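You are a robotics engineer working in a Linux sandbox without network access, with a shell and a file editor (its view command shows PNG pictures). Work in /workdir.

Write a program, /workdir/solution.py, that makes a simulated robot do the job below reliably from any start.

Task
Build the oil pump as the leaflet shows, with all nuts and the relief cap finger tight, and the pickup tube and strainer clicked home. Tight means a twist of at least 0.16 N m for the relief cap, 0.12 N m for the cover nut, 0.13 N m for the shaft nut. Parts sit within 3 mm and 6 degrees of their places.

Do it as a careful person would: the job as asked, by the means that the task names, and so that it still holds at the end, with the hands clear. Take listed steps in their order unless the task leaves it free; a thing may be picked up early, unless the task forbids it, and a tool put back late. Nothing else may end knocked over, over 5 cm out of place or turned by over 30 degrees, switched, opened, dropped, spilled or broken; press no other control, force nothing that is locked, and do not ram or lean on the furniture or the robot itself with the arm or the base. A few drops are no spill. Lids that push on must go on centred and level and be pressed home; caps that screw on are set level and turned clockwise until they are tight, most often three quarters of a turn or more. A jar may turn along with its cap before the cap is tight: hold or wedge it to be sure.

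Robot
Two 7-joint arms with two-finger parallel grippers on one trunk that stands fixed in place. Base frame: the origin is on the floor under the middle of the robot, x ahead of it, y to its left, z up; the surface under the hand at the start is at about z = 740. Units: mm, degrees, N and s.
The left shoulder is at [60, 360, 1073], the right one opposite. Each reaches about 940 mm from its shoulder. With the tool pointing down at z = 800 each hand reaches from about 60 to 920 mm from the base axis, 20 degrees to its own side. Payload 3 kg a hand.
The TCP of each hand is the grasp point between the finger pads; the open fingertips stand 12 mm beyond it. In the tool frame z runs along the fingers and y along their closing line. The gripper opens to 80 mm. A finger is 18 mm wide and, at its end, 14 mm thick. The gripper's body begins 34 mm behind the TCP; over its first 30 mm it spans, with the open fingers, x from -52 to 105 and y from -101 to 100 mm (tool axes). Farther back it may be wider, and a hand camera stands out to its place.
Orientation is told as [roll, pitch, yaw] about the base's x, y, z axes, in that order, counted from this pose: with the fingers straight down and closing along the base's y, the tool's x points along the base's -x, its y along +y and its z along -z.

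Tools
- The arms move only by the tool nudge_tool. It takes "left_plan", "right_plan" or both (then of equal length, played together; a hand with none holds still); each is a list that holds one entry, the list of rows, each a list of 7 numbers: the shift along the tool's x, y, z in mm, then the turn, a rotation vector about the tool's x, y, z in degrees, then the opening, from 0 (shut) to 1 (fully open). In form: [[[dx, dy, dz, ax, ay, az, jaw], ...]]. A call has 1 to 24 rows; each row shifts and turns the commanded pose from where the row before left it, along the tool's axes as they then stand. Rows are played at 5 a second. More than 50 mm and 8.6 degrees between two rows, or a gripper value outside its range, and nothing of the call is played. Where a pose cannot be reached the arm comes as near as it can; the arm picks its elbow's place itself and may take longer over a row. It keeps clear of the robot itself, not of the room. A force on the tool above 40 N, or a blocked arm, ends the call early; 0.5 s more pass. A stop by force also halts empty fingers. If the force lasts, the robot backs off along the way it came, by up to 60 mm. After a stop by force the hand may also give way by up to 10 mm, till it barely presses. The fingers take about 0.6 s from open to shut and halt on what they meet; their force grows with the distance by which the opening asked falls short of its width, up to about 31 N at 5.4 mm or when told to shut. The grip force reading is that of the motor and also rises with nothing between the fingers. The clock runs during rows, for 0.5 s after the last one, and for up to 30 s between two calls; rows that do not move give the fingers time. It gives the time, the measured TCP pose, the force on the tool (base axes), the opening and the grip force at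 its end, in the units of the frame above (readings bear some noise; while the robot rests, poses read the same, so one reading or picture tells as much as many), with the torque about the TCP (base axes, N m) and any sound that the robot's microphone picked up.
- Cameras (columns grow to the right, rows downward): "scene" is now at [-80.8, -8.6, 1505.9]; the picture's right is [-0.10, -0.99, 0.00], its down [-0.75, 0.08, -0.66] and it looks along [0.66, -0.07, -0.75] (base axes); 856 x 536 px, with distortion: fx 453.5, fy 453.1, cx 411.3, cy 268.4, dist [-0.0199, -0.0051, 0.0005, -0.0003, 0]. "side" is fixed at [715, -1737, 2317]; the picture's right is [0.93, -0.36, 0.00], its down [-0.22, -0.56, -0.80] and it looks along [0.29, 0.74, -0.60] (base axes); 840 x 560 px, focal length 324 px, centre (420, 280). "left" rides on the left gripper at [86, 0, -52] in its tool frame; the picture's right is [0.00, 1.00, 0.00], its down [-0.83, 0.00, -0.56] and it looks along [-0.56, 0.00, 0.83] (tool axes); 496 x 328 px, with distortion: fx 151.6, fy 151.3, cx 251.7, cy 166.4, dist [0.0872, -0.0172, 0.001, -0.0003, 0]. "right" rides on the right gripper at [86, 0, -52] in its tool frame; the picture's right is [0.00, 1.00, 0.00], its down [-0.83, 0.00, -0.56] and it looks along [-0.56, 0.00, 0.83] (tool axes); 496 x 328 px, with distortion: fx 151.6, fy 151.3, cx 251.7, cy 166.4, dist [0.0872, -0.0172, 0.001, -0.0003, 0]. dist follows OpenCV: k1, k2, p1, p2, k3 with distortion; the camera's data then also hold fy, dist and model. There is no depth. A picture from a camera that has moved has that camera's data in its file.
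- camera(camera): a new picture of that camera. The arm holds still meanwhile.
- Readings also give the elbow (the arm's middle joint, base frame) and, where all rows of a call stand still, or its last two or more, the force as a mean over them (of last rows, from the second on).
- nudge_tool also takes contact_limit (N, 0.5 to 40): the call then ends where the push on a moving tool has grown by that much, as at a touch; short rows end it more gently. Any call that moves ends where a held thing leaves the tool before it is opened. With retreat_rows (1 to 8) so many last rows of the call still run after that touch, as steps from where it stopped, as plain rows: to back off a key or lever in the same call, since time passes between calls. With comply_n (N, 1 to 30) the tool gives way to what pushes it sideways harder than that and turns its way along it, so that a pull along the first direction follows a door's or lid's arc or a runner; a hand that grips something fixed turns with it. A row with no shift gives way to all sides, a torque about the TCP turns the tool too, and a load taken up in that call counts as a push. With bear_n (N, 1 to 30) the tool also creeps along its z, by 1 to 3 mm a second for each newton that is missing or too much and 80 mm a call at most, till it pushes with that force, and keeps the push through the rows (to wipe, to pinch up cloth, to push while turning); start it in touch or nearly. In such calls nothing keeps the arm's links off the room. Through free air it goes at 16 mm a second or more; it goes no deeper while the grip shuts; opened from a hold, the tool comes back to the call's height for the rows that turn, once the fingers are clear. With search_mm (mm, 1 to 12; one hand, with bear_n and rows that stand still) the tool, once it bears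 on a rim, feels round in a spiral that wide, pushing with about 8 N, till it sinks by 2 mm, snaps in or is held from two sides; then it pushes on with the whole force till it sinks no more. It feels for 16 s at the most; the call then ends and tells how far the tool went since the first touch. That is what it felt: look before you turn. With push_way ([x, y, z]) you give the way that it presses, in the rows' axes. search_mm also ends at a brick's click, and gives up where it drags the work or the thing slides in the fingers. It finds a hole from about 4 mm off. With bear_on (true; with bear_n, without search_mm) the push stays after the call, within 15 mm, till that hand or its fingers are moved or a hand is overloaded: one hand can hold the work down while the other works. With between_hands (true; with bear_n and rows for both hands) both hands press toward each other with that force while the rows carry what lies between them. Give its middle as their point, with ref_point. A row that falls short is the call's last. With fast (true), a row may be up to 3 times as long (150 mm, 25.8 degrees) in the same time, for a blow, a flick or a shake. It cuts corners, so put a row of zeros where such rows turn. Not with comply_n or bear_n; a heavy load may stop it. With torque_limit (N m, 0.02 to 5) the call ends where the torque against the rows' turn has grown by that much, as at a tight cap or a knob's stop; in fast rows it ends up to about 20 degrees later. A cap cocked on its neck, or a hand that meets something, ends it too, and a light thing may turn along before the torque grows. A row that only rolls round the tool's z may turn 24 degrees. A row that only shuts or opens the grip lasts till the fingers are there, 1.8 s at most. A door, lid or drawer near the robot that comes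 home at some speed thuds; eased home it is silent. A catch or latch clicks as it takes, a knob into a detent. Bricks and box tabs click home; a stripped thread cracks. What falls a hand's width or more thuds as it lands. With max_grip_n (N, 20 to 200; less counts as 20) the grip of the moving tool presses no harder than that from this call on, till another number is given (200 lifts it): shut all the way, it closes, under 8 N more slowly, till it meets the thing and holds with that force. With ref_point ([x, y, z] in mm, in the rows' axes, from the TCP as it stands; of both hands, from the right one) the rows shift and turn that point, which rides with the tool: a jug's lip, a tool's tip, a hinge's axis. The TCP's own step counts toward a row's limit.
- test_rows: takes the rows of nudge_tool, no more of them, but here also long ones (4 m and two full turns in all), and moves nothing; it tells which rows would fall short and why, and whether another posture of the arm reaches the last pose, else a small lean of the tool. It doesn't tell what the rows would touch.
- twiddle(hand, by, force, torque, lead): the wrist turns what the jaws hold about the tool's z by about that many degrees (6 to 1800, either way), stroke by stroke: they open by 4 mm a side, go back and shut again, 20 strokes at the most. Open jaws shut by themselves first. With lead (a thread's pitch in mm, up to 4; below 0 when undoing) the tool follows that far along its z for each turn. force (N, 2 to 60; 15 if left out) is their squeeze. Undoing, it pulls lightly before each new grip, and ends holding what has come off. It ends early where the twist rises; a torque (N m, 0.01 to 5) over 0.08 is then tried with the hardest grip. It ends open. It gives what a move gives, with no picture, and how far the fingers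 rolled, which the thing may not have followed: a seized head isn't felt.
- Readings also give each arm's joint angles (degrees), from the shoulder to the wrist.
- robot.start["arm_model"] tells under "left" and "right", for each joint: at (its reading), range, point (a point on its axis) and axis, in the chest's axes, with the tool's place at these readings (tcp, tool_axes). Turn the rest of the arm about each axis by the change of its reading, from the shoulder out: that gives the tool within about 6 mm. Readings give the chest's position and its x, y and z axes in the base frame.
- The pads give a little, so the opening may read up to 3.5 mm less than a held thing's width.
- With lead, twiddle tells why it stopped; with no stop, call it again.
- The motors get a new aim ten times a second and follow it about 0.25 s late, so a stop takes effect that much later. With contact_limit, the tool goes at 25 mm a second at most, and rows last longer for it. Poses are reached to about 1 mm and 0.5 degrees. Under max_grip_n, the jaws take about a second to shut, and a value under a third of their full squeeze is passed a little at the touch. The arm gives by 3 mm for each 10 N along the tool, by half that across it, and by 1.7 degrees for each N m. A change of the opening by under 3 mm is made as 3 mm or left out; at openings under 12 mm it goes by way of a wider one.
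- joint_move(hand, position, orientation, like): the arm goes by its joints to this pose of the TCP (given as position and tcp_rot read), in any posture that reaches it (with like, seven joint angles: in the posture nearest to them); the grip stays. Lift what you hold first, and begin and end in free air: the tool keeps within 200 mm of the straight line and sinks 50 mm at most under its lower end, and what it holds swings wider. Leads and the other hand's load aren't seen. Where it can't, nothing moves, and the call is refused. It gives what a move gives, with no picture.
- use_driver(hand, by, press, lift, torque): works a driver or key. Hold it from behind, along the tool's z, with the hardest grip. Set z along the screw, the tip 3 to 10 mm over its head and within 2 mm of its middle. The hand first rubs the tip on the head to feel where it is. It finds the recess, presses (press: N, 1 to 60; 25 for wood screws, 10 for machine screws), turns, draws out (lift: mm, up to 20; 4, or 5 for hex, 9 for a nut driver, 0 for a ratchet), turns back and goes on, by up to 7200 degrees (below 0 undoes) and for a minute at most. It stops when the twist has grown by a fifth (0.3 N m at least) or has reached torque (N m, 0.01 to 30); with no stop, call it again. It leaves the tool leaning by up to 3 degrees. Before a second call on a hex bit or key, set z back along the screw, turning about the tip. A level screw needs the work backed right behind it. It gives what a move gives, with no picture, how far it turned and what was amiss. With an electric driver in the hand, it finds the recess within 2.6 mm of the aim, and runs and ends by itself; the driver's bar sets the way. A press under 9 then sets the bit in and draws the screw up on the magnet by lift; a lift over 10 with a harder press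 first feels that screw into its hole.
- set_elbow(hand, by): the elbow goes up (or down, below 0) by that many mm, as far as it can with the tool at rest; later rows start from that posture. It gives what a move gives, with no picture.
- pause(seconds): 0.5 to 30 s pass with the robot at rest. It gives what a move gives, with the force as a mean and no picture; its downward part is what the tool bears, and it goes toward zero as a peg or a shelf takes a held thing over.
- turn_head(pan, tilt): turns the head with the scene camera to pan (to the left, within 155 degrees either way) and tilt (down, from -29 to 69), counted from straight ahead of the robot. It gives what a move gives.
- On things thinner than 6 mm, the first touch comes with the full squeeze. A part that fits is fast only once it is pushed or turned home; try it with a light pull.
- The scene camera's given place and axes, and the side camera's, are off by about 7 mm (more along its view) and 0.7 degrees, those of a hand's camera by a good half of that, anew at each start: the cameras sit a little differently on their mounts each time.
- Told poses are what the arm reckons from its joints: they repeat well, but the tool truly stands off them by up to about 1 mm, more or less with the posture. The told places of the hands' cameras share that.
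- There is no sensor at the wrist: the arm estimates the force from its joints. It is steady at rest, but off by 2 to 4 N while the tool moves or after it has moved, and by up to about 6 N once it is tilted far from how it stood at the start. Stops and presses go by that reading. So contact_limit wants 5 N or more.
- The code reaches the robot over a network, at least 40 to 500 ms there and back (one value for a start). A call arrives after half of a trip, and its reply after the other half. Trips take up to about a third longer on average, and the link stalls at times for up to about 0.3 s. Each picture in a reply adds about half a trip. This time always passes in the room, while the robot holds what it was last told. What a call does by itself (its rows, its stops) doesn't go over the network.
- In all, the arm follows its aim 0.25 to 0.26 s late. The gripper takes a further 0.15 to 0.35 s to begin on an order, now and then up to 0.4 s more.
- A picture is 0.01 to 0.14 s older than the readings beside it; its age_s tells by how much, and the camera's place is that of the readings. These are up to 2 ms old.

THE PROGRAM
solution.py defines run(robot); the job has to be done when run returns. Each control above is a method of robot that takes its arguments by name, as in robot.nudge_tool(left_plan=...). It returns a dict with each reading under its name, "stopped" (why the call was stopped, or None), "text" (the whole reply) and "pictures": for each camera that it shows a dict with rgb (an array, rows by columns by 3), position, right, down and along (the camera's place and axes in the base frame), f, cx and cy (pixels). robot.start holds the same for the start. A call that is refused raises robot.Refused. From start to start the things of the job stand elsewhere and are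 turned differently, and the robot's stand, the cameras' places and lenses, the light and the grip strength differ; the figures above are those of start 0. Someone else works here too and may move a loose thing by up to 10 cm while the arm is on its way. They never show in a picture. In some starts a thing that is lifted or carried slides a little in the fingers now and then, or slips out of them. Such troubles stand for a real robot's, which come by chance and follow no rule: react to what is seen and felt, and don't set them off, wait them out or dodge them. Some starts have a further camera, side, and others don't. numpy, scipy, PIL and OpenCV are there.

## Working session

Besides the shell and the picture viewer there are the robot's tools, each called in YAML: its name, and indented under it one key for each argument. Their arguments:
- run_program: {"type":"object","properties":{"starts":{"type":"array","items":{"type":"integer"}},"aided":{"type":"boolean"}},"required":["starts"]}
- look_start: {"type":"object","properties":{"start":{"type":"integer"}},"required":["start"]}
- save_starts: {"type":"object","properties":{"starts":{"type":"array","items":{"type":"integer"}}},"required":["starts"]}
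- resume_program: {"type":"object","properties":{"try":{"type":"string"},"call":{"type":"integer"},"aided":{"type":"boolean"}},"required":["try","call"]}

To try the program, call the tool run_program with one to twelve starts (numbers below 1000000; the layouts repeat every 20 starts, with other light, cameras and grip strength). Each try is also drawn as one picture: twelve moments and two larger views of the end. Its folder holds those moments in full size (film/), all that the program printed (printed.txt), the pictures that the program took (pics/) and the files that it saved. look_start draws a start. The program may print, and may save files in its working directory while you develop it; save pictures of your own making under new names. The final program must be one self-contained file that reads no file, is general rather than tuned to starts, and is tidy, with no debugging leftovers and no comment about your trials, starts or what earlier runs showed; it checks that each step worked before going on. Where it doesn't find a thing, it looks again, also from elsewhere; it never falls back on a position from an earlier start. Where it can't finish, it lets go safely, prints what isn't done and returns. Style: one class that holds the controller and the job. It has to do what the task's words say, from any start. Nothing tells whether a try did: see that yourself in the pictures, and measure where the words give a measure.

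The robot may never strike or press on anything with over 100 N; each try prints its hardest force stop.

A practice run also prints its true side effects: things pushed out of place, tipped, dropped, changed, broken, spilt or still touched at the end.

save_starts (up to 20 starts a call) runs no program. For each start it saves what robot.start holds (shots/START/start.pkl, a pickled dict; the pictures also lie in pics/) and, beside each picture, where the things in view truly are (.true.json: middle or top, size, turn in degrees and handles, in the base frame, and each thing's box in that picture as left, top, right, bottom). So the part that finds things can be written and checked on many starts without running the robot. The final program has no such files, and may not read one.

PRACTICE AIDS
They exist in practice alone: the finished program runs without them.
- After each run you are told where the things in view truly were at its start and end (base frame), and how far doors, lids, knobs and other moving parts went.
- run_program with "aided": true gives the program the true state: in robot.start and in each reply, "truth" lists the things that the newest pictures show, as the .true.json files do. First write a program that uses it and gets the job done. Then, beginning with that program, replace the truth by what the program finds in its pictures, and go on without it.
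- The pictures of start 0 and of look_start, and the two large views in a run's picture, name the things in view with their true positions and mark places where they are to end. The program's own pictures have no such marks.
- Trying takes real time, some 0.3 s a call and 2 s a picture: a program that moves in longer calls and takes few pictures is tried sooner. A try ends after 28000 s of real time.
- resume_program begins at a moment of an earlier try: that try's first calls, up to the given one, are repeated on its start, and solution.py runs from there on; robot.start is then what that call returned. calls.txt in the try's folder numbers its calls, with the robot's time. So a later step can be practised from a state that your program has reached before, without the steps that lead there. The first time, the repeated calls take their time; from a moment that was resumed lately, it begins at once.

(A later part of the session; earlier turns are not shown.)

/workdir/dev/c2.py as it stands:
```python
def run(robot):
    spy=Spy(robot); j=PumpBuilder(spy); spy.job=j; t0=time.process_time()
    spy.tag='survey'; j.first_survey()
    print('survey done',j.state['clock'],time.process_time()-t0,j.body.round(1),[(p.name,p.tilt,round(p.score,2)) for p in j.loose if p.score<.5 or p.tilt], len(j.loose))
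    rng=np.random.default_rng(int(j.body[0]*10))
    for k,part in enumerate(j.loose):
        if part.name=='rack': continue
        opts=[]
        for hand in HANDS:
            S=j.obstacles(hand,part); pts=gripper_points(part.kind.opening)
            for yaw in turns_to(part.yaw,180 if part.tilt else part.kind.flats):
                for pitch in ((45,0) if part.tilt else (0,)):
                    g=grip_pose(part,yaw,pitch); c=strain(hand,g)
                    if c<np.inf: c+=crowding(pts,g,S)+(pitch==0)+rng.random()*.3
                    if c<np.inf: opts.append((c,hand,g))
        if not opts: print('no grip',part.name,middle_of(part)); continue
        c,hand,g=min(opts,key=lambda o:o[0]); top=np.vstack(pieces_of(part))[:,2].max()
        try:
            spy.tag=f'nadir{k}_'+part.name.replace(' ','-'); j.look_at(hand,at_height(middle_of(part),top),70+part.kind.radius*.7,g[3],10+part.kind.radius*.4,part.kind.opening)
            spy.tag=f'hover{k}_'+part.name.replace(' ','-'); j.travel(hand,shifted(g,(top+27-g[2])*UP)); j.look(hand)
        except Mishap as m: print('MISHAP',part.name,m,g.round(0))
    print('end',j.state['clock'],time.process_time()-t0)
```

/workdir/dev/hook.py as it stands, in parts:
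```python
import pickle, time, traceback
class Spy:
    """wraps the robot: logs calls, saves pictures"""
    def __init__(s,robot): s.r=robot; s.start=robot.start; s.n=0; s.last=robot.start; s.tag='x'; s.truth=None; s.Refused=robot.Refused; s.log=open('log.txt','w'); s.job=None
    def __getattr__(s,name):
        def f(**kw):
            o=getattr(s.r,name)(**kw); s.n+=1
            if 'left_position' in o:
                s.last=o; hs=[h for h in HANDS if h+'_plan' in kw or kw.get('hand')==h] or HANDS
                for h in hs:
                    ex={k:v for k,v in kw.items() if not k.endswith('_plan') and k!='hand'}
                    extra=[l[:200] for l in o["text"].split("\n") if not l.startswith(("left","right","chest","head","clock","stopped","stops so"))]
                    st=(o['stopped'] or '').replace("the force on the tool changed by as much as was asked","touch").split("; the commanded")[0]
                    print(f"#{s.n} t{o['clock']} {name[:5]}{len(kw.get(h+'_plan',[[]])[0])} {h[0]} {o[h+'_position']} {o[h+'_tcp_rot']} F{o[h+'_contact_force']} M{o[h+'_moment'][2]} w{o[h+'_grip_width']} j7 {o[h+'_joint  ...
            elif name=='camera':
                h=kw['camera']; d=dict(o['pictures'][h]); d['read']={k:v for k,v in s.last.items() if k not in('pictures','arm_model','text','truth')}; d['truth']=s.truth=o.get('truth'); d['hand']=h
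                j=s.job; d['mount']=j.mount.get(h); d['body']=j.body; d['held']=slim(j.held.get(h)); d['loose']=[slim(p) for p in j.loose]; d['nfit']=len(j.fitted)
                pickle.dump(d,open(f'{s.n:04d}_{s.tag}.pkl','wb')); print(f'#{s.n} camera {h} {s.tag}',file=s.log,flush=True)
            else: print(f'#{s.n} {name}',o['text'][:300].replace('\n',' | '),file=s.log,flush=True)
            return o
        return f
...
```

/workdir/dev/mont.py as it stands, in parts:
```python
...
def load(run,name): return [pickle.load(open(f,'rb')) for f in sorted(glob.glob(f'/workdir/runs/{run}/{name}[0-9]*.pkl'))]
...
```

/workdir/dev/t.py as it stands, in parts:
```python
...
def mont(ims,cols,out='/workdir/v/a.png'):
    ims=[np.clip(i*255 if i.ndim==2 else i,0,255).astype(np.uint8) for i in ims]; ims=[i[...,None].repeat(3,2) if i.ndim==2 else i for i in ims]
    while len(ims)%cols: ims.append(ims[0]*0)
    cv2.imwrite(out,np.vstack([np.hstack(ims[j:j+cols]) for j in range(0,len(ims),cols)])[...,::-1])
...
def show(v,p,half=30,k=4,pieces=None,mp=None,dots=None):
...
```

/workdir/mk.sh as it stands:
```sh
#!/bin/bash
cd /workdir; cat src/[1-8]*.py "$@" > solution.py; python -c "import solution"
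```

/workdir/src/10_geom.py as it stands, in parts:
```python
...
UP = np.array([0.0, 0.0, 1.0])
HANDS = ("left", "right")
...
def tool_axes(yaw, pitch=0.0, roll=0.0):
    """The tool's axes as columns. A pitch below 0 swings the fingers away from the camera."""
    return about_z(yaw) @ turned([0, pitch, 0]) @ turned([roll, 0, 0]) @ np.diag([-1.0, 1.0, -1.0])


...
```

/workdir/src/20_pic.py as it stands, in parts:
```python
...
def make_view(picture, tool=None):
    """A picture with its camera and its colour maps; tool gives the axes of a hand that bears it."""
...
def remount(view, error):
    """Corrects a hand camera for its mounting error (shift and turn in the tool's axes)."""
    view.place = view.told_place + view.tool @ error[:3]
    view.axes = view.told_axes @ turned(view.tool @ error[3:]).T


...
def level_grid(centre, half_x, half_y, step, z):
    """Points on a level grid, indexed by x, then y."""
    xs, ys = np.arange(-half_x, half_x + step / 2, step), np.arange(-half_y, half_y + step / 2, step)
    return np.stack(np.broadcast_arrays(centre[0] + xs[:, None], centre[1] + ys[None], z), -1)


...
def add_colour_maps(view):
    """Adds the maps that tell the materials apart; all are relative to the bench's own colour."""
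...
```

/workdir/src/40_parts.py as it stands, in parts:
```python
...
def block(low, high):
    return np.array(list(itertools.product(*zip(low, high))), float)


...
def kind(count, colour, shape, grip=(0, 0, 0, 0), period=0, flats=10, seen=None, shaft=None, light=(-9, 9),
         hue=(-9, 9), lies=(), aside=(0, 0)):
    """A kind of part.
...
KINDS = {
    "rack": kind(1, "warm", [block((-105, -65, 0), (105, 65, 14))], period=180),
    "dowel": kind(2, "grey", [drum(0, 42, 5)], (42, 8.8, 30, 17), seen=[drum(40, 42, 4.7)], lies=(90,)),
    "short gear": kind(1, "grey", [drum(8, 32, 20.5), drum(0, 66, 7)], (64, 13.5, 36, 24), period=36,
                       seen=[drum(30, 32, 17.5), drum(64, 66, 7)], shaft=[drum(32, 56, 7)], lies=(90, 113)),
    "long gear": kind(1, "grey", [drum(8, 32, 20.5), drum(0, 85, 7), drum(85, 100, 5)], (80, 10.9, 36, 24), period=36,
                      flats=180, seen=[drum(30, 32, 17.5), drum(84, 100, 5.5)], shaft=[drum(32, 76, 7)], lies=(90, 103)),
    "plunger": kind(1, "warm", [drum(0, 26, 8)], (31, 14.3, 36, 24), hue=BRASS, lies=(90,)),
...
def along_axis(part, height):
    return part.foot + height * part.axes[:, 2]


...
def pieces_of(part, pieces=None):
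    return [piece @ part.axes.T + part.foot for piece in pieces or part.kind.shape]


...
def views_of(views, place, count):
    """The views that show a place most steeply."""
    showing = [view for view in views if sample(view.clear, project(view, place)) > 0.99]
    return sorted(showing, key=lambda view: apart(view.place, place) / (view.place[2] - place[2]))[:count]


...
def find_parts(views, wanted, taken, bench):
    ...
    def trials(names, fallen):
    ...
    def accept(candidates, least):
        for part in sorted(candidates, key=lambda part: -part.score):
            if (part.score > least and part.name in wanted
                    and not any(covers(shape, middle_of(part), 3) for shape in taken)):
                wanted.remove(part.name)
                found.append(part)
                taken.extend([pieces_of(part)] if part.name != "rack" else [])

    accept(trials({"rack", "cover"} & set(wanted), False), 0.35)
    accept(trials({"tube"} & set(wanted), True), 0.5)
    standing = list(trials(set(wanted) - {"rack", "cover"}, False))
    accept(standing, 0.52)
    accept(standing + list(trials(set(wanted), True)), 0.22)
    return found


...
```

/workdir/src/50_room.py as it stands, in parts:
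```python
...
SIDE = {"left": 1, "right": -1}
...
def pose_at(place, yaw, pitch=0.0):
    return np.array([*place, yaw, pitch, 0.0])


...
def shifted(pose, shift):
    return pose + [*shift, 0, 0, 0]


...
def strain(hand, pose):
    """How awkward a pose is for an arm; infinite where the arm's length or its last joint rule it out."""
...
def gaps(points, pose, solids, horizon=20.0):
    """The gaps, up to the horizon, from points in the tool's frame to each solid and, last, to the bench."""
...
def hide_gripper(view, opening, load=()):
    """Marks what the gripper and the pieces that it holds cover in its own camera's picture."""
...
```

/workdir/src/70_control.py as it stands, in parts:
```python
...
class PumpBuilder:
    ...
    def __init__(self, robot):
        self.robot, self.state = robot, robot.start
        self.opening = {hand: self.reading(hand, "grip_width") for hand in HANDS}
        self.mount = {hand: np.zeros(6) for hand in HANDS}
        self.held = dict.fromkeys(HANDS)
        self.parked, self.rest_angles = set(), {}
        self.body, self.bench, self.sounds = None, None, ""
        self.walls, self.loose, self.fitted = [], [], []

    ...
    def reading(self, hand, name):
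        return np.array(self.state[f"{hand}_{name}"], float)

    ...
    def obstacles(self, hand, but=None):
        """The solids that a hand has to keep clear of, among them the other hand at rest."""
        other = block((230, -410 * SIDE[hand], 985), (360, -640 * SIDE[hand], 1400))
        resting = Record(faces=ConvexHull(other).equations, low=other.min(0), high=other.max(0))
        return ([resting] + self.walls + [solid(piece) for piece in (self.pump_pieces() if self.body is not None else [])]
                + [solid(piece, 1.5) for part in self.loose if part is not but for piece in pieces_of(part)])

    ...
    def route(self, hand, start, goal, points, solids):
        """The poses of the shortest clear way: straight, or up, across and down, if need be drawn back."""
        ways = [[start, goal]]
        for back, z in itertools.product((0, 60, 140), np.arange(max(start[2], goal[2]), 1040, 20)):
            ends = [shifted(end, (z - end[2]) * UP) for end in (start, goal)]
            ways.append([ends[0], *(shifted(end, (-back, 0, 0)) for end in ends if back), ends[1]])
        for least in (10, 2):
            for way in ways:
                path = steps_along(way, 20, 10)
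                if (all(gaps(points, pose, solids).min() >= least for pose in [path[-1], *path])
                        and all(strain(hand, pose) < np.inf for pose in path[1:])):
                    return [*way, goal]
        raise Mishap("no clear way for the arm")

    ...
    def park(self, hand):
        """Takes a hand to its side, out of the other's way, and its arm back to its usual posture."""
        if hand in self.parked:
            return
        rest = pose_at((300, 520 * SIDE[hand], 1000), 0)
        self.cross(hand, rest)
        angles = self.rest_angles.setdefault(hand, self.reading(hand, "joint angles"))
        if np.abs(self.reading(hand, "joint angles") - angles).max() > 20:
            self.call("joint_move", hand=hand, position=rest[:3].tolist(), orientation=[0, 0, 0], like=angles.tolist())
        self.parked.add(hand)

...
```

run_program:
  starts: [40,57,58,59]
  aided: true

```text
start 40: the program crashed; ended at 0 s after 1 calls; force stops 0; side effects: none; picture: runs/022_start40/film.png
truly, at the start (base frame, mm): oil pump body middle [644.0, -20.0, 772.0], turned -3.0 degrees; dowel middle [624.0, 322.0, 765.0], turned -90.0 degrees; dowel middle [624.0, 272.0, 765.0], turned -90.0 degrees; long-shaft gear middle [680.0, 83.0, 790.0], turned 29.0 degrees; short-shaft gear middle [807.0, 189.0, 773.0], turned 51.0 degrees; relief plunger middle [594.0, 75.0, 753.0], turned -53.0 degrees; relief spring middle [533.0, 302.0, 758.0], turned 26.0 degrees; pump cover middle [629.0, -358.0, 752.0], turned 2.0 degrees; flanged bush middle [534.0, 242.0, 752.0], turned -78.0 degrees; flanged bush middle [495.0, 15.0, 752.0], turned 108.0 degrees; drive gear middle [705.0, -209.0, 750.0], turned -137.0 degrees; relief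 cap middle [545.0, 399.0, 755.0], turned -17.0 degrees; cover nut middle [500.0, -319.0, 745.0], turned 27.0 degrees; cover nut middle [427.0, -238.0, 745.0], turned 17.0 degrees; cover nut middle [579.0, -154.0, 745.0], turned 108.0 degrees; cover nut middle [730.0, -409.0, 745.0], turned -167.0 degrees
truly, at the end (base frame, mm): oil pump body middle [644.0, -20.0, 772.0], turned -3.0 degrees; dowel middle [624.0, 322.0, 765.0], turned -90.0 degrees; dowel middle [624.0, 272.0, 765.0], turned -90.0 degrees; long-shaft gear middle [680.0, 83.0, 790.0], turned 29.0 degrees; short-shaft gear middle [807.0, 189.0, 773.0], turned 51.0 degrees; relief plunger middle [594.0, 75.0, 753.0], turned -53.0 degrees; relief spring middle [533.0, 302.0, 758.0], turned 26.0 degrees; pump cover middle [629.0, -358.0, 752.0], turned 2.0 degrees; flanged bush middle [534.0, 242.0, 752.0], turned -78.0 degrees; flanged bush middle [495.0, 15.0, 752.0], turned 108.0 degrees; drive gear middle [705.0, -209.0, 750.0], turned -137.0 degrees; relief cap middle [545.0, 399.0, 755.0], turned -17.0 degrees; cover nut middle [500.0, -319.0, 745.0], turned 27.0 degrees; cover nut middle [427.0, -238.0, 745.0], turned 17.0 degrees; cover nut middle [579.0, -154.0, 745.0], turned 108.0 degrees; cover nut middle [730.0, -409.0, 745.0], turned -167.0 degrees
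Traceback (most recent call last):
  File "solution.py", line 933, in run
    spy.tag='survey'; j.first_survey()
                      ~~~~~~~~~~~~~~^^
  File "solution.py", line 896, in first_survey
    views = self.scan(HANDS, (265, 435))
  File "solution.py", line 869, in scan
    views.append(self.look_at(hand, np.array([x, y, TABLE]), 240, -90 * SIDE[hand] * (x > 700)))
                 ~~~~~~~~~~~~^^^^^^^^^^^^^^^^^^^^^^^^^^^^^^^^^^^^^^^^^^^^^^^^^^^^^^^^^^^^^^^^^^
  File "solution.py", line 859, in look_at
    self.travel(hand, pose, opening)
    ~~~~~~~~~~~^^^^^^^^^^^^^^^^^^^^^
  File "solution.py", line 821, in travel
    self.park(HANDS[hand == "left"])
    ~~~~~~~~~^^^^^^^^^^^^^^^^^^^^^^^
  File "solution.py", line 835, in park
    self.cross(hand, rest)
    ~~~~~~~~~~^^^^^^^^^^^^
  File "solution.py", line 826, in cross
    stopped = self.move(hand, *way, opening=opening)
  File "solution.py", line 772, in move
    return self.play(hand, rows_along(steps_along([self.pose(hand), *poses], step, turn), jaw), **options)
           ~~~~~~~~~^^^^^^^^^^^^^^^^^^^^^^^^^^^^^^^^^^^^^^^^^^^^^^^^^^^^^^^^^^^^^^^^^^^^^^^^^^^^^^^^^^^^^^
  File "solution.py", line 765, in play
    stopped = self.call("nudge_tool", **{f"{hand}_plan": [batch.tolist()]}, **options)
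  File "solution.py", line 747, in call
    self.state = getattr(self.robot, control)(**arguments)
                 ~~~~~~~~~~~~~~~~~~~~~~~~~~~~^^^^^^^^^^^^^
  File "solution.py", line 915, in f
    o=getattr(s.r,name)(**kw); s.n+=1
Refused: 1.00125 is not a number from 0 to 1

start 57: the program ran to its end; ended at 247 s after 144 calls; force stops 0; side effects: none; picture: runs/022_start57/film.png
truly, at the start (base frame, mm): oil pump body middle [510.0, -22.0, 772.0], turned 71.0 degrees; dowel middle [688.0, 305.0, 765.0], turned -90.0 degrees; dowel middle [688.0, 255.0, 765.0], turned -90.0 degrees; long-shaft gear middle [672.0, 6.0, 790.0], turned 137.0 degrees; short-shaft gear middle [855.0, 188.0, 773.0], turned 107.0 degrees; relief plunger middle [484.0, 122.0, 753.0], turned 98.0 degrees; relief spring middle [803.0, -42.0, 758.0], turned -36.0 degrees; pump cover middle [763.0, -374.0, 752.0], turned -7.0 degrees; flanged bush middle [561.0, 168.0, 752.0], turned 46.0 degrees; flanged bush middle [812.0, 369.0, 752.0], turned -175.0 degrees; drive gear middle [678.0, -95.0, 750.0], turned 167.0 degrees; relief cap middle [561.0, 283.0, 755.0], turned -154.0 degrees; cover nut middle [580.0, -283.0, 745.0], turned -44.0 degrees; cover nut middle [598.0, -346.0, 745.0], turned 62.0 degrees; cover nut middle [710.0, -168.0, 745.0], turned 72.0 degrees; cover nut middle [507.0, -492.0, 745.0], turned -110.0 degrees
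truly, at the end (base frame, mm): oil pump body middle [510.0, -22.0, 772.0], turned 71.0 degrees; dowel middle [688.0, 305.0, 765.0], turned -90.0 degrees; dowel middle [688.0, 255.0, 765.0], turned -90.0 degrees; long-shaft gear middle [672.0, 6.0, 790.0], turned 137.0 degrees; short-shaft gear middle [855.0, 188.0, 773.0], turned 107.0 degrees; relief plunger middle [484.0, 122.0, 753.0], turned 98.0 degrees; relief spring middle [803.0, -42.0, 758.0], turned -36.0 degrees; pump cover middle [763.0, -374.0, 752.0], turned -7.0 degrees; flanged bush middle [561.0, 168.0, 752.0], turned 46.0 degrees; flanged bush middle [812.0, 369.0, 752.0], turned -175.0 degrees; drive gear middle [678.0, -95.0, 750.0], turned 167.0 degrees; relief cap middle [561.0, 283.0, 755.0], turned -154.0 degrees; cover nut middle [580.0, -283.0, 745.0], turned -44.0 degrees; cover nut middle [598.0, -346.0, 745.0], turned 62.0 degrees; cover nut middle [710.0, -168.0, 745.0], turned 72.0 degrees; cover nut middle [507.0, -492.0, 745.0], turned -110.0 degrees
survey done 117.1 11.674228564 [502.2 -42.4  71.3] [('tube', 77.1, 0.72), ('short gear', 0, 0.5)] 18
no grip spring [803.         -41.92937946 758.        ]
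no grip short gear [853.9733872  186.72791529 773.        ]
end 247.1 14.050433756

start 58: the program ran to its end; ended at 226 s after 137 calls; force stops 0; side effects: none; picture: runs/022_start58/film.png
truly, at the start (base frame, mm): oil pump body middle [685.0, -206.0, 772.0], turned -19.0 degrees; dowel middle [634.0, 146.0, 765.0], turned -89.0 degrees; dowel middle [635.0, 96.0, 765.0], turned -89.0 degrees; long-shaft gear middle [784.0, 100.0, 790.0], turned -130.0 degrees; short-shaft gear middle [526.0, 195.0, 773.0], turned 27.0 degrees; relief plunger middle [485.0, -147.0, 753.0], turned 147.0 degrees; relief spring middle [498.0, -57.0, 758.0], turned -179.0 degrees; pump cover middle [725.0, -423.0, 752.0], turned 110.0 degrees; flanged bush middle [795.0, 26.0, 752.0], turned -4.0 degrees; flanged bush middle [849.0, 213.0, 752.0], turned 51.0 degrees; drive gear middle [548.0, -460.0, 750.0], turned 122.0 degrees; relief cap middle [490.0, -221.0, 755.0], turned -155.0 degrees; cover nut middle [627.0, -623.0, 745.0], turned -144.0 degrees; cover nut middle [523.0, -644.0, 745.0], turned -162.0 degrees; cover nut middle [455.0, -506.0, 745.0], turned -9.0 degrees; cover nut middle [571.0, -565.0, 745.0], turned -162.0 degrees
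truly, at the end (base frame, mm): oil pump body middle [685.0, -206.0, 772.0], turned -19.0 degrees; dowel middle [634.0, 146.0, 765.0], turned -89.0 degrees; dowel middle [635.0, 96.0, 765.0], turned -89.0 degrees; long-shaft gear middle [784.0, 100.0, 790.0], turned -130.0 degrees; short-shaft gear middle [526.0, 195.0, 773.0], turned 27.0 degrees; relief plunger middle [485.0, -147.0, 753.0], turned 147.0 degrees; relief spring middle [498.0, -57.0, 758.0], turned -179.0 degrees; pump cover middle [725.0, -423.0, 752.0], turned 110.0 degrees; flanged bush middle [795.0, 26.0, 752.0], turned -4.0 degrees; flanged bush middle [849.0, 213.0, 752.0], turned 51.0 degrees; drive gear middle [548.0, -460.0, 750.0], turned 122.0 degrees; relief cap middle [490.0, -221.0, 755.0], turned -155.0 degrees; cover nut middle [627.0, -623.0, 745.0], turned -144.0 degrees; cover nut middle [523.0, -644.0, 745.0], turned -162.0 degrees; cover nut middle [455.0, -506.0, 745.0], turned -9.0 degrees; cover nut middle [571.0, -565.0, 745.0], turned -162.0 degrees
survey done 122.7 13.565113481000001 [ 664.1 -198.4  341.5] [('tube', 77.1, 0.64), ('long gear', 0, 0.46)] 19
no grip bush [851.16656507 213.1490003  752.5       ]
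no grip bush [796.34016753  25.19132679 752.5       ]
no grip long gear [784.86751069 100.62477644 790.        ]
end 225.2 15.782796171000001

start 59: the program crashed; ended at 70 s after 47 calls; force stops 0; side effects: none; picture: runs/022_start59/film.png
truly, at the start (base frame, mm): oil pump body middle [701.0, -82.0, 772.0], turned 98.0 degrees; dowel middle [681.0, 243.0, 765.0], turned -88.0 degrees; dowel middle [682.0, 193.0, 765.0], turned -88.0 degrees; long-shaft gear middle [553.0, 4.0, 790.0], turned 50.0 degrees; short-shaft gear middle [821.0, 88.0, 773.0], turned -104.0 degrees; relief plunger middle [618.0, 70.0, 753.0], turned -130.0 degrees; relief spring middle [604.0, -78.0, 758.0], turned 169.0 degrees; pump cover middle [800.0, -417.0, 752.0], turned -64.0 degrees; flanged bush middle [843.0, 336.0, 752.0], turned 17.0 degrees; flanged bush middle [597.0, 207.0, 752.0], turned 18.0 degrees; drive gear middle [562.0, -251.0, 750.0], turned 2.0 degrees; relief cap middle [831.0, 234.0, 755.0], turned 68.0 degrees; cover nut middle [560.0, -89.0, 745.0], turned 159.0 degrees; cover nut middle [821.0, -144.0, 745.0], turned 101.0 degrees; cover nut middle [547.0, -516.0, 745.0], turned -129.0 degrees; cover nut middle [665.0, -332.0, 745.0], turned -11.0 degrees
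truly, at the end (base frame, mm): oil pump body middle [701.0, -82.0, 772.0], turned 98.0 degrees; dowel middle [681.0, 243.0, 765.0], turned -88.0 degrees; dowel middle [682.0, 193.0, 765.0], turned -88.0 degrees; long-shaft gear middle [553.0, 4.0, 790.0], turned 50.0 degrees; short-shaft gear middle [821.0, 88.0, 773.0], turned -104.0 degrees; relief plunger middle [618.0, 70.0, 753.0], turned -130.0 degrees; relief spring middle [604.0, -78.0, 758.0], turned 169.0 degrees; pump cover middle [800.0, -417.0, 752.0], turned -64.0 degrees; flanged bush middle [843.0, 336.0, 752.0], turned 17.0 degrees; flanged bush middle [597.0, 207.0, 752.0], turned 18.0 degrees; drive gear middle [562.0, -251.0, 750.0], turned 2.0 degrees; relief cap middle [831.0, 234.0, 755.0], turned 68.0 degrees; cover nut middle [560.0, -89.0, 745.0], turned 159.0 degrees; cover nut middle [821.0, -144.0, 745.0], turned 101.0 degrees; cover nut middle [547.0, -516.0, 745.0], turned -129.0 degrees; cover nut middle [665.0, -332.0, 745.0], turned -11.0 degrees
Traceback (most recent call last):
  File "solution.py", line 933, in run
    spy.tag='survey'; j.first_survey()
                      ~~~~~~~~~~~~~~^^
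  File "solution.py", line 904, in first_survey
    views += self.scan(HANDS[::-1], (605, 760))
             ~~~~~~~~~^^^^^^^^^^^^^^^^^^^^^^^^^
  File "solution.py", line 869, in scan
    views.append(self.look_at(hand, np.array([x, y, TABLE]), 240, -90 * SIDE[hand] * (x > 700)))
                 ~~~~~~~~~~~~^^^^^^^^^^^^^^^^^^^^^^^^^^^^^^^^^^^^^^^^^^^^^^^^^^^^^^^^^^^^^^^^^^
  File "solution.py", line 859, in look_at
    self.travel(hand, pose, opening)
    ~~~~~~~~~~~^^^^^^^^^^^^^^^^^^^^^
  File "solution.py", line 821, in travel
    self.park(HANDS[hand == "left"])
    ~~~~~~~~~^^^^^^^^^^^^^^^^^^^^^^^
  File "solution.py", line 835, in park
    self.cross(hand, rest)
    ~~~~~~~~~~^^^^^^^^^^^^
  File "solution.py", line 828, in cross
    raise Mishap(f"the {hand} arm did not arrive: {stopped}")
<run_path>.Mishap: the left arm did not arrive: None
```

```bash
cd /workdir && tail -8 runs/022_start59/log.txt | cut -c1-420; grep -c . runs/022_start57/log.txt; grep -v camera runs/022_start57/log.txt | grep "\['" | cut -c1-400 | head; grep joint runs/022_start5*/log.txt | cut -c1-300 | head -5
```

```text
#40 t62.7 nudge14 l [716.6, -98.5, 858.8] [0.0, 0.0, -34.8] F[-0.6, -1.3, -0.5] M0.09 w79.9 j7 -3.2   
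#41 camera left survey
#42 t66.1 nudge13 l [679.7, -139.6, 859.3] [0.2, 0.2, -135.3] F[-0.1, -0.4, -0.6] M0.0 w79.9 j7 -96.3   
#43 camera left survey
#44 t67.3 nudge1 l [684.6, -142.4, 857.8] [0.1, 0.0, -129.6] F[0.1, -0.7, -0.2] M0.0 w79.9 j7 -91.0   
#45 camera left survey
#46 t69.1 nudge24 l [683.8, -141.6, 963.7] [0.1, 0.0, -129.6] F[0.2, -1.0, -1.5] M-0.01 w79.9 j7 -90.9   
#47 t70.2 nudge2 l [644.9, -187.1, 964.7] [0.1, 0.1, -129.6] F[-0.1, -0.3, -0.9] M-0.22 w79.9 j7 -86.5   
144
runs/022_start57/log.txt:#38 t59.2 joint0 r [300.1, -519.9, 1000.2] [-0.1, -0.1, -0.2] F[0.5, 0.3, -0.7] M0.07 w80.0 j7 -21.5 {'position': [300.0, -520.0, 1000.0], 'orientation': [0, 0, 0], 'like': [-17.3, -46.4, -18.4, 168.6, -15.4, 57.1, -21.9]}  
runs/022_start57/log.txt:#74 t131.9 joint0 l [299.7, 519.8, 1000.1] [0.1, -0.3, 0.2] F[0.6, 1.2, 0.8] M0.02 w80.0 j7 -18.3 {'position': [300.0, 520.0, 1000.0], 'orientation': [0, 0, 0], 'like': [-12.3, -48.2, -23.7, 168.6, -20.7, 58.3, -17.5]}  
```

```bash
cd /workdir && python - <<'E'
p='src/70_control.py'; s=open(p).read()
s=s.replace('''self.opening = {hand: self.reading(hand, "grip_width") for hand in HANDS}''','''self.opening = dict.fromkeys(HANDS, 80.0)''')
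s=s.replace('''        for back, z in itertools.product((0, 60, 140), np.arange(max(start[2], goal[2]), 1040, 20)):
            ends = [shifted(end, (z - end[2]) * UP) for end in (start, goal)]''','''        for back, z in itertools.product((0, 60, 140), np.arange(min(start[2], goal[2]), 1040, 20)):
            ends = [shifted(end, max(z - end[2], 0) * UP) for end in (start, goal)]''')
s=s.replace('''                if (all(gaps(points, pose, solids).min() >= least for pose in [path[-1], *path])
                        and all(strain(hand, pose) < np.inf for pose in path[1:])):''','''                if (all(strain(hand, pose) < np.inf for pose in path if np.abs(pose - start).max() > 10)
                        and all(gaps(points, pose, solids).min() >= least for pose in [path[-1], *path])):''')
s=s.replace("rest = pose_at((300, 520 * SIDE[hand], 1000), 0)","rest = pose_at((340, 560 * SIDE[hand], 1000), 0)")
s=s.replace("block((230, -410 * SIDE[hand], 985), (360, -640 * SIDE[hand], 1400))","block((200, -440 * SIDE[hand], 985), (400, -680 * SIDE[hand], 1400))")
open(p,'w').write(s)
p='dev/hook.py'; s=open(p).read()
s=s.replace('''if not l.startswith(("left","right","chest","head","clock","stopped","stops so"))]''','''if l.split(':')[0] not in KNOWN]''')
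s=s.replace("class Spy:","KNOWN={h+k for h in HANDS for k in('_position','_tcp_rot','_contact_force','_moment','_grip_width','_grasp_force','_joint angles','_elbow','_mean force')}|{'clock','chest position','chest axes','head pan, tilt','stopped','stops so far'}\nclass Spy:")
open(p,'w').write(s)
E
python - <<'E'
import pickle
print(pickle.load(open('/workdir/shots/0/start.pkl','rb'))['text'][:700])
E
cat >> dev/t.py <<'E'
import os
def unslim(p): return p and Record(**p,kind=KINDS[p['name']])
def rdir(n): return sorted(glob.glob(f'/workdir/runs/*_start{n}'))[-1] if isinstance(n,int) else n
def loadview(f,mount=None):
    d=pickle.load(open(f,'rb')); h=d['hand']
    if h=='scene': v=add_colour_maps(make_view(d)); v.d=d; v.hand=h; return v
    r=d['read']; ro=r[h+'_tcp_rot']; v=make_view(d,tool_axes(ro[2],ro[1],ro[0])); v.tcp=np.array(r[h+'_position'],float); v.hand=h
    remount(v,d['mount'] if mount is None else mount[h]); ld_=unslim(d['held']); hide_gripper(v,r[h+'_grip_width'],pieces_of(ld_) if ld_ else ()); v.d=d; v.f=f
    return add_colour_maps(v)
def files(n,pat): return sorted(glob.glob(f'{rdir(n)}/*_{pat}.pkl'))
E
cat > dev/q2.py <<'E'
exec(open('/workdir/dev/t.py').read())
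ims=[]
for n in (57,58):
  for f in files(n,'nadir*')[:20]:
    v=loadview(f); k=int(os.path.basename(f).split('nadir')[1].split('_')[0]); p=unslim(v.d['loose'][k])
    if p.name in('cover nut','long gear','drive gear','shaft nut','relief cap','short gear'):
        v2=loadview(files(n,f'hover{k}_*')[0])
        for u in (v,v2): ims.append(show(u,along_axis(p,p.kind.height*.7),32,3))
mont(ims[:32],8)
E
python dev/q2.py
```

```text
clock: 0.0
left_position: [608.3, 217.3, 1062.4]
left_tcp_rot: [0.0, 0.0, -0.1]
left_contact_force: [0.0, 0.0, 0.0]
left_moment: [0.0, 0.0, 0.0]
left_grip_width: 80.1
left_grasp_force: 0.1
left_joint angles: [9.5, 3.7, 5.2, 115.3, -0.4, 61.0, 14.8]
left_elbow: [159.9, 336.1, 1382.9]
right_position: [578.6, -341.9, 1056.8]
right_tcp_rot: [0.0, 0.0, 0.0]
right_contact_force: [0.0, 0.0, 0.0]
right_moment: [0.0, 0.0, 0.0]
right_grip_width: 80.1
right_grasp_force: 0.1
right_joint angles: [1.9, -4.0, 0.1, 125.4, 0.0, 58.5, 2.0]
right_elbow: [120.0, -358.2, 1394.1]
chest position: [0.1, -0.1, 1073.0]
chest axes: [[1.0, -0.0002, 0.0], [0.0002, 1.0, 0.0], [0.0, 0.0, 1.0]]
head pan, tilt: [-5.9, 48.6]
```

View /workdir/v/a.png

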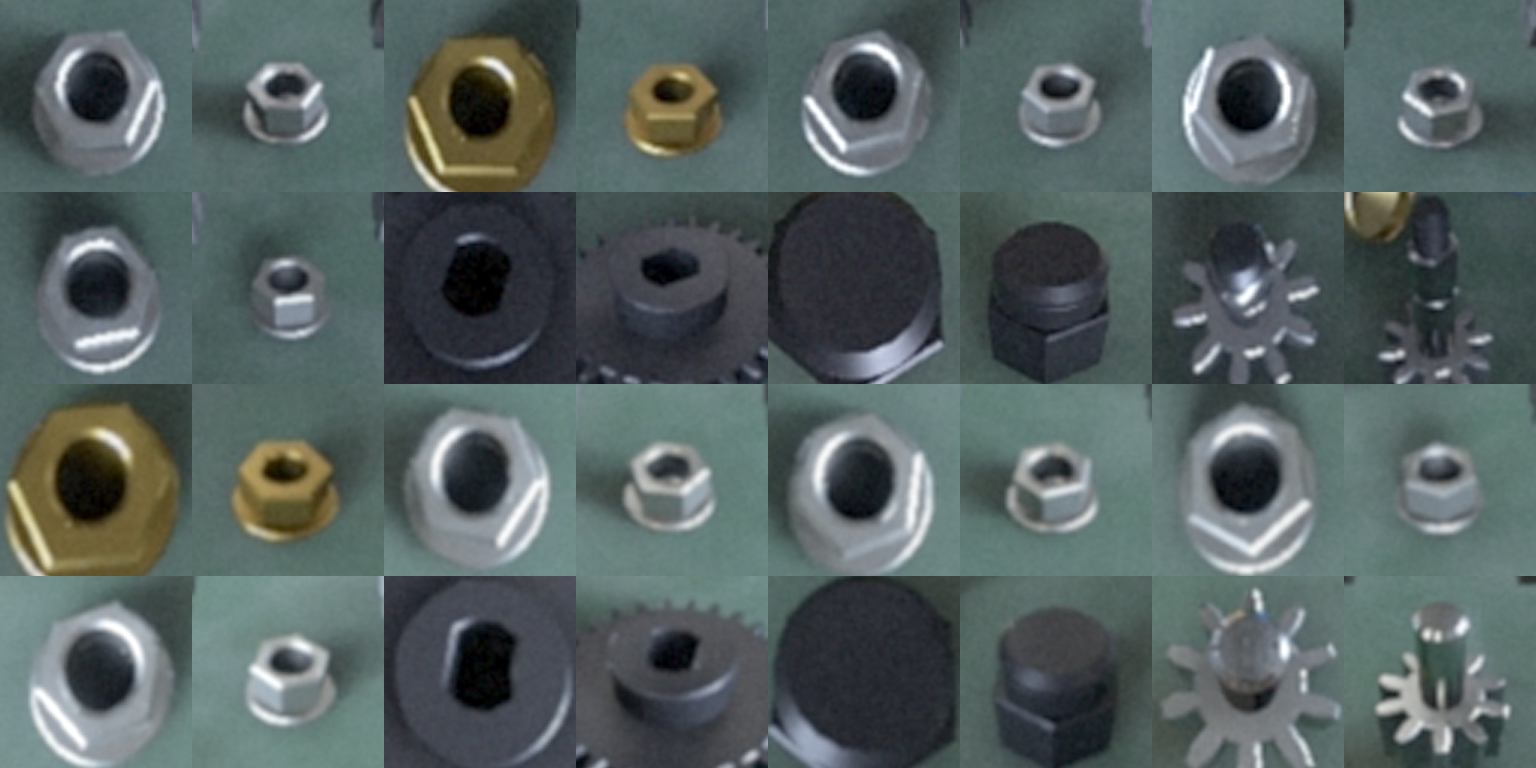

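```bash
cd /workdir && python - <<'E'
p='src/40_parts.py'; s=open(p).read()
s=s.replace('''(80, 10.9, 36, 24), period=36,
                      flats=180, seen=''','''(69, 13.5, 36, 24), period=36,
                      seen=''')
s=s.replace('''    accept(trials({"tube"} & set(wanted), True), 0.5)
''','''    for rack in [part for part in found if part.name == "rack" and "dowel" in wanted]:
        seeds = level_grid((0, 0), 90, 50, 20.0, 42.0).reshape(-1, 3) @ rack.axes.T + rack.foot
        lumps += [Record(colour="grey", place=seed, radius=4, views=views_of(views, seed, 6)) for seed in seeds]
    accept(trials({"tube"} & set(wanted), True), 0.5)
''')
open(p,'w').write(s)
p='dev/c2.py'; s=open(p).read()
s=s.replace("((45,0) if part.tilt else (0,))","((45,0) if part.tilt else (0,-10,10))").replace("+(pitch==0)+","+(pitch==0 if part.tilt else 3*(pitch!=0))+")
open(p,'w').write(s)
E
./mk.sh dev/hook.py dev/c2.py
```

```text
(no output)
```

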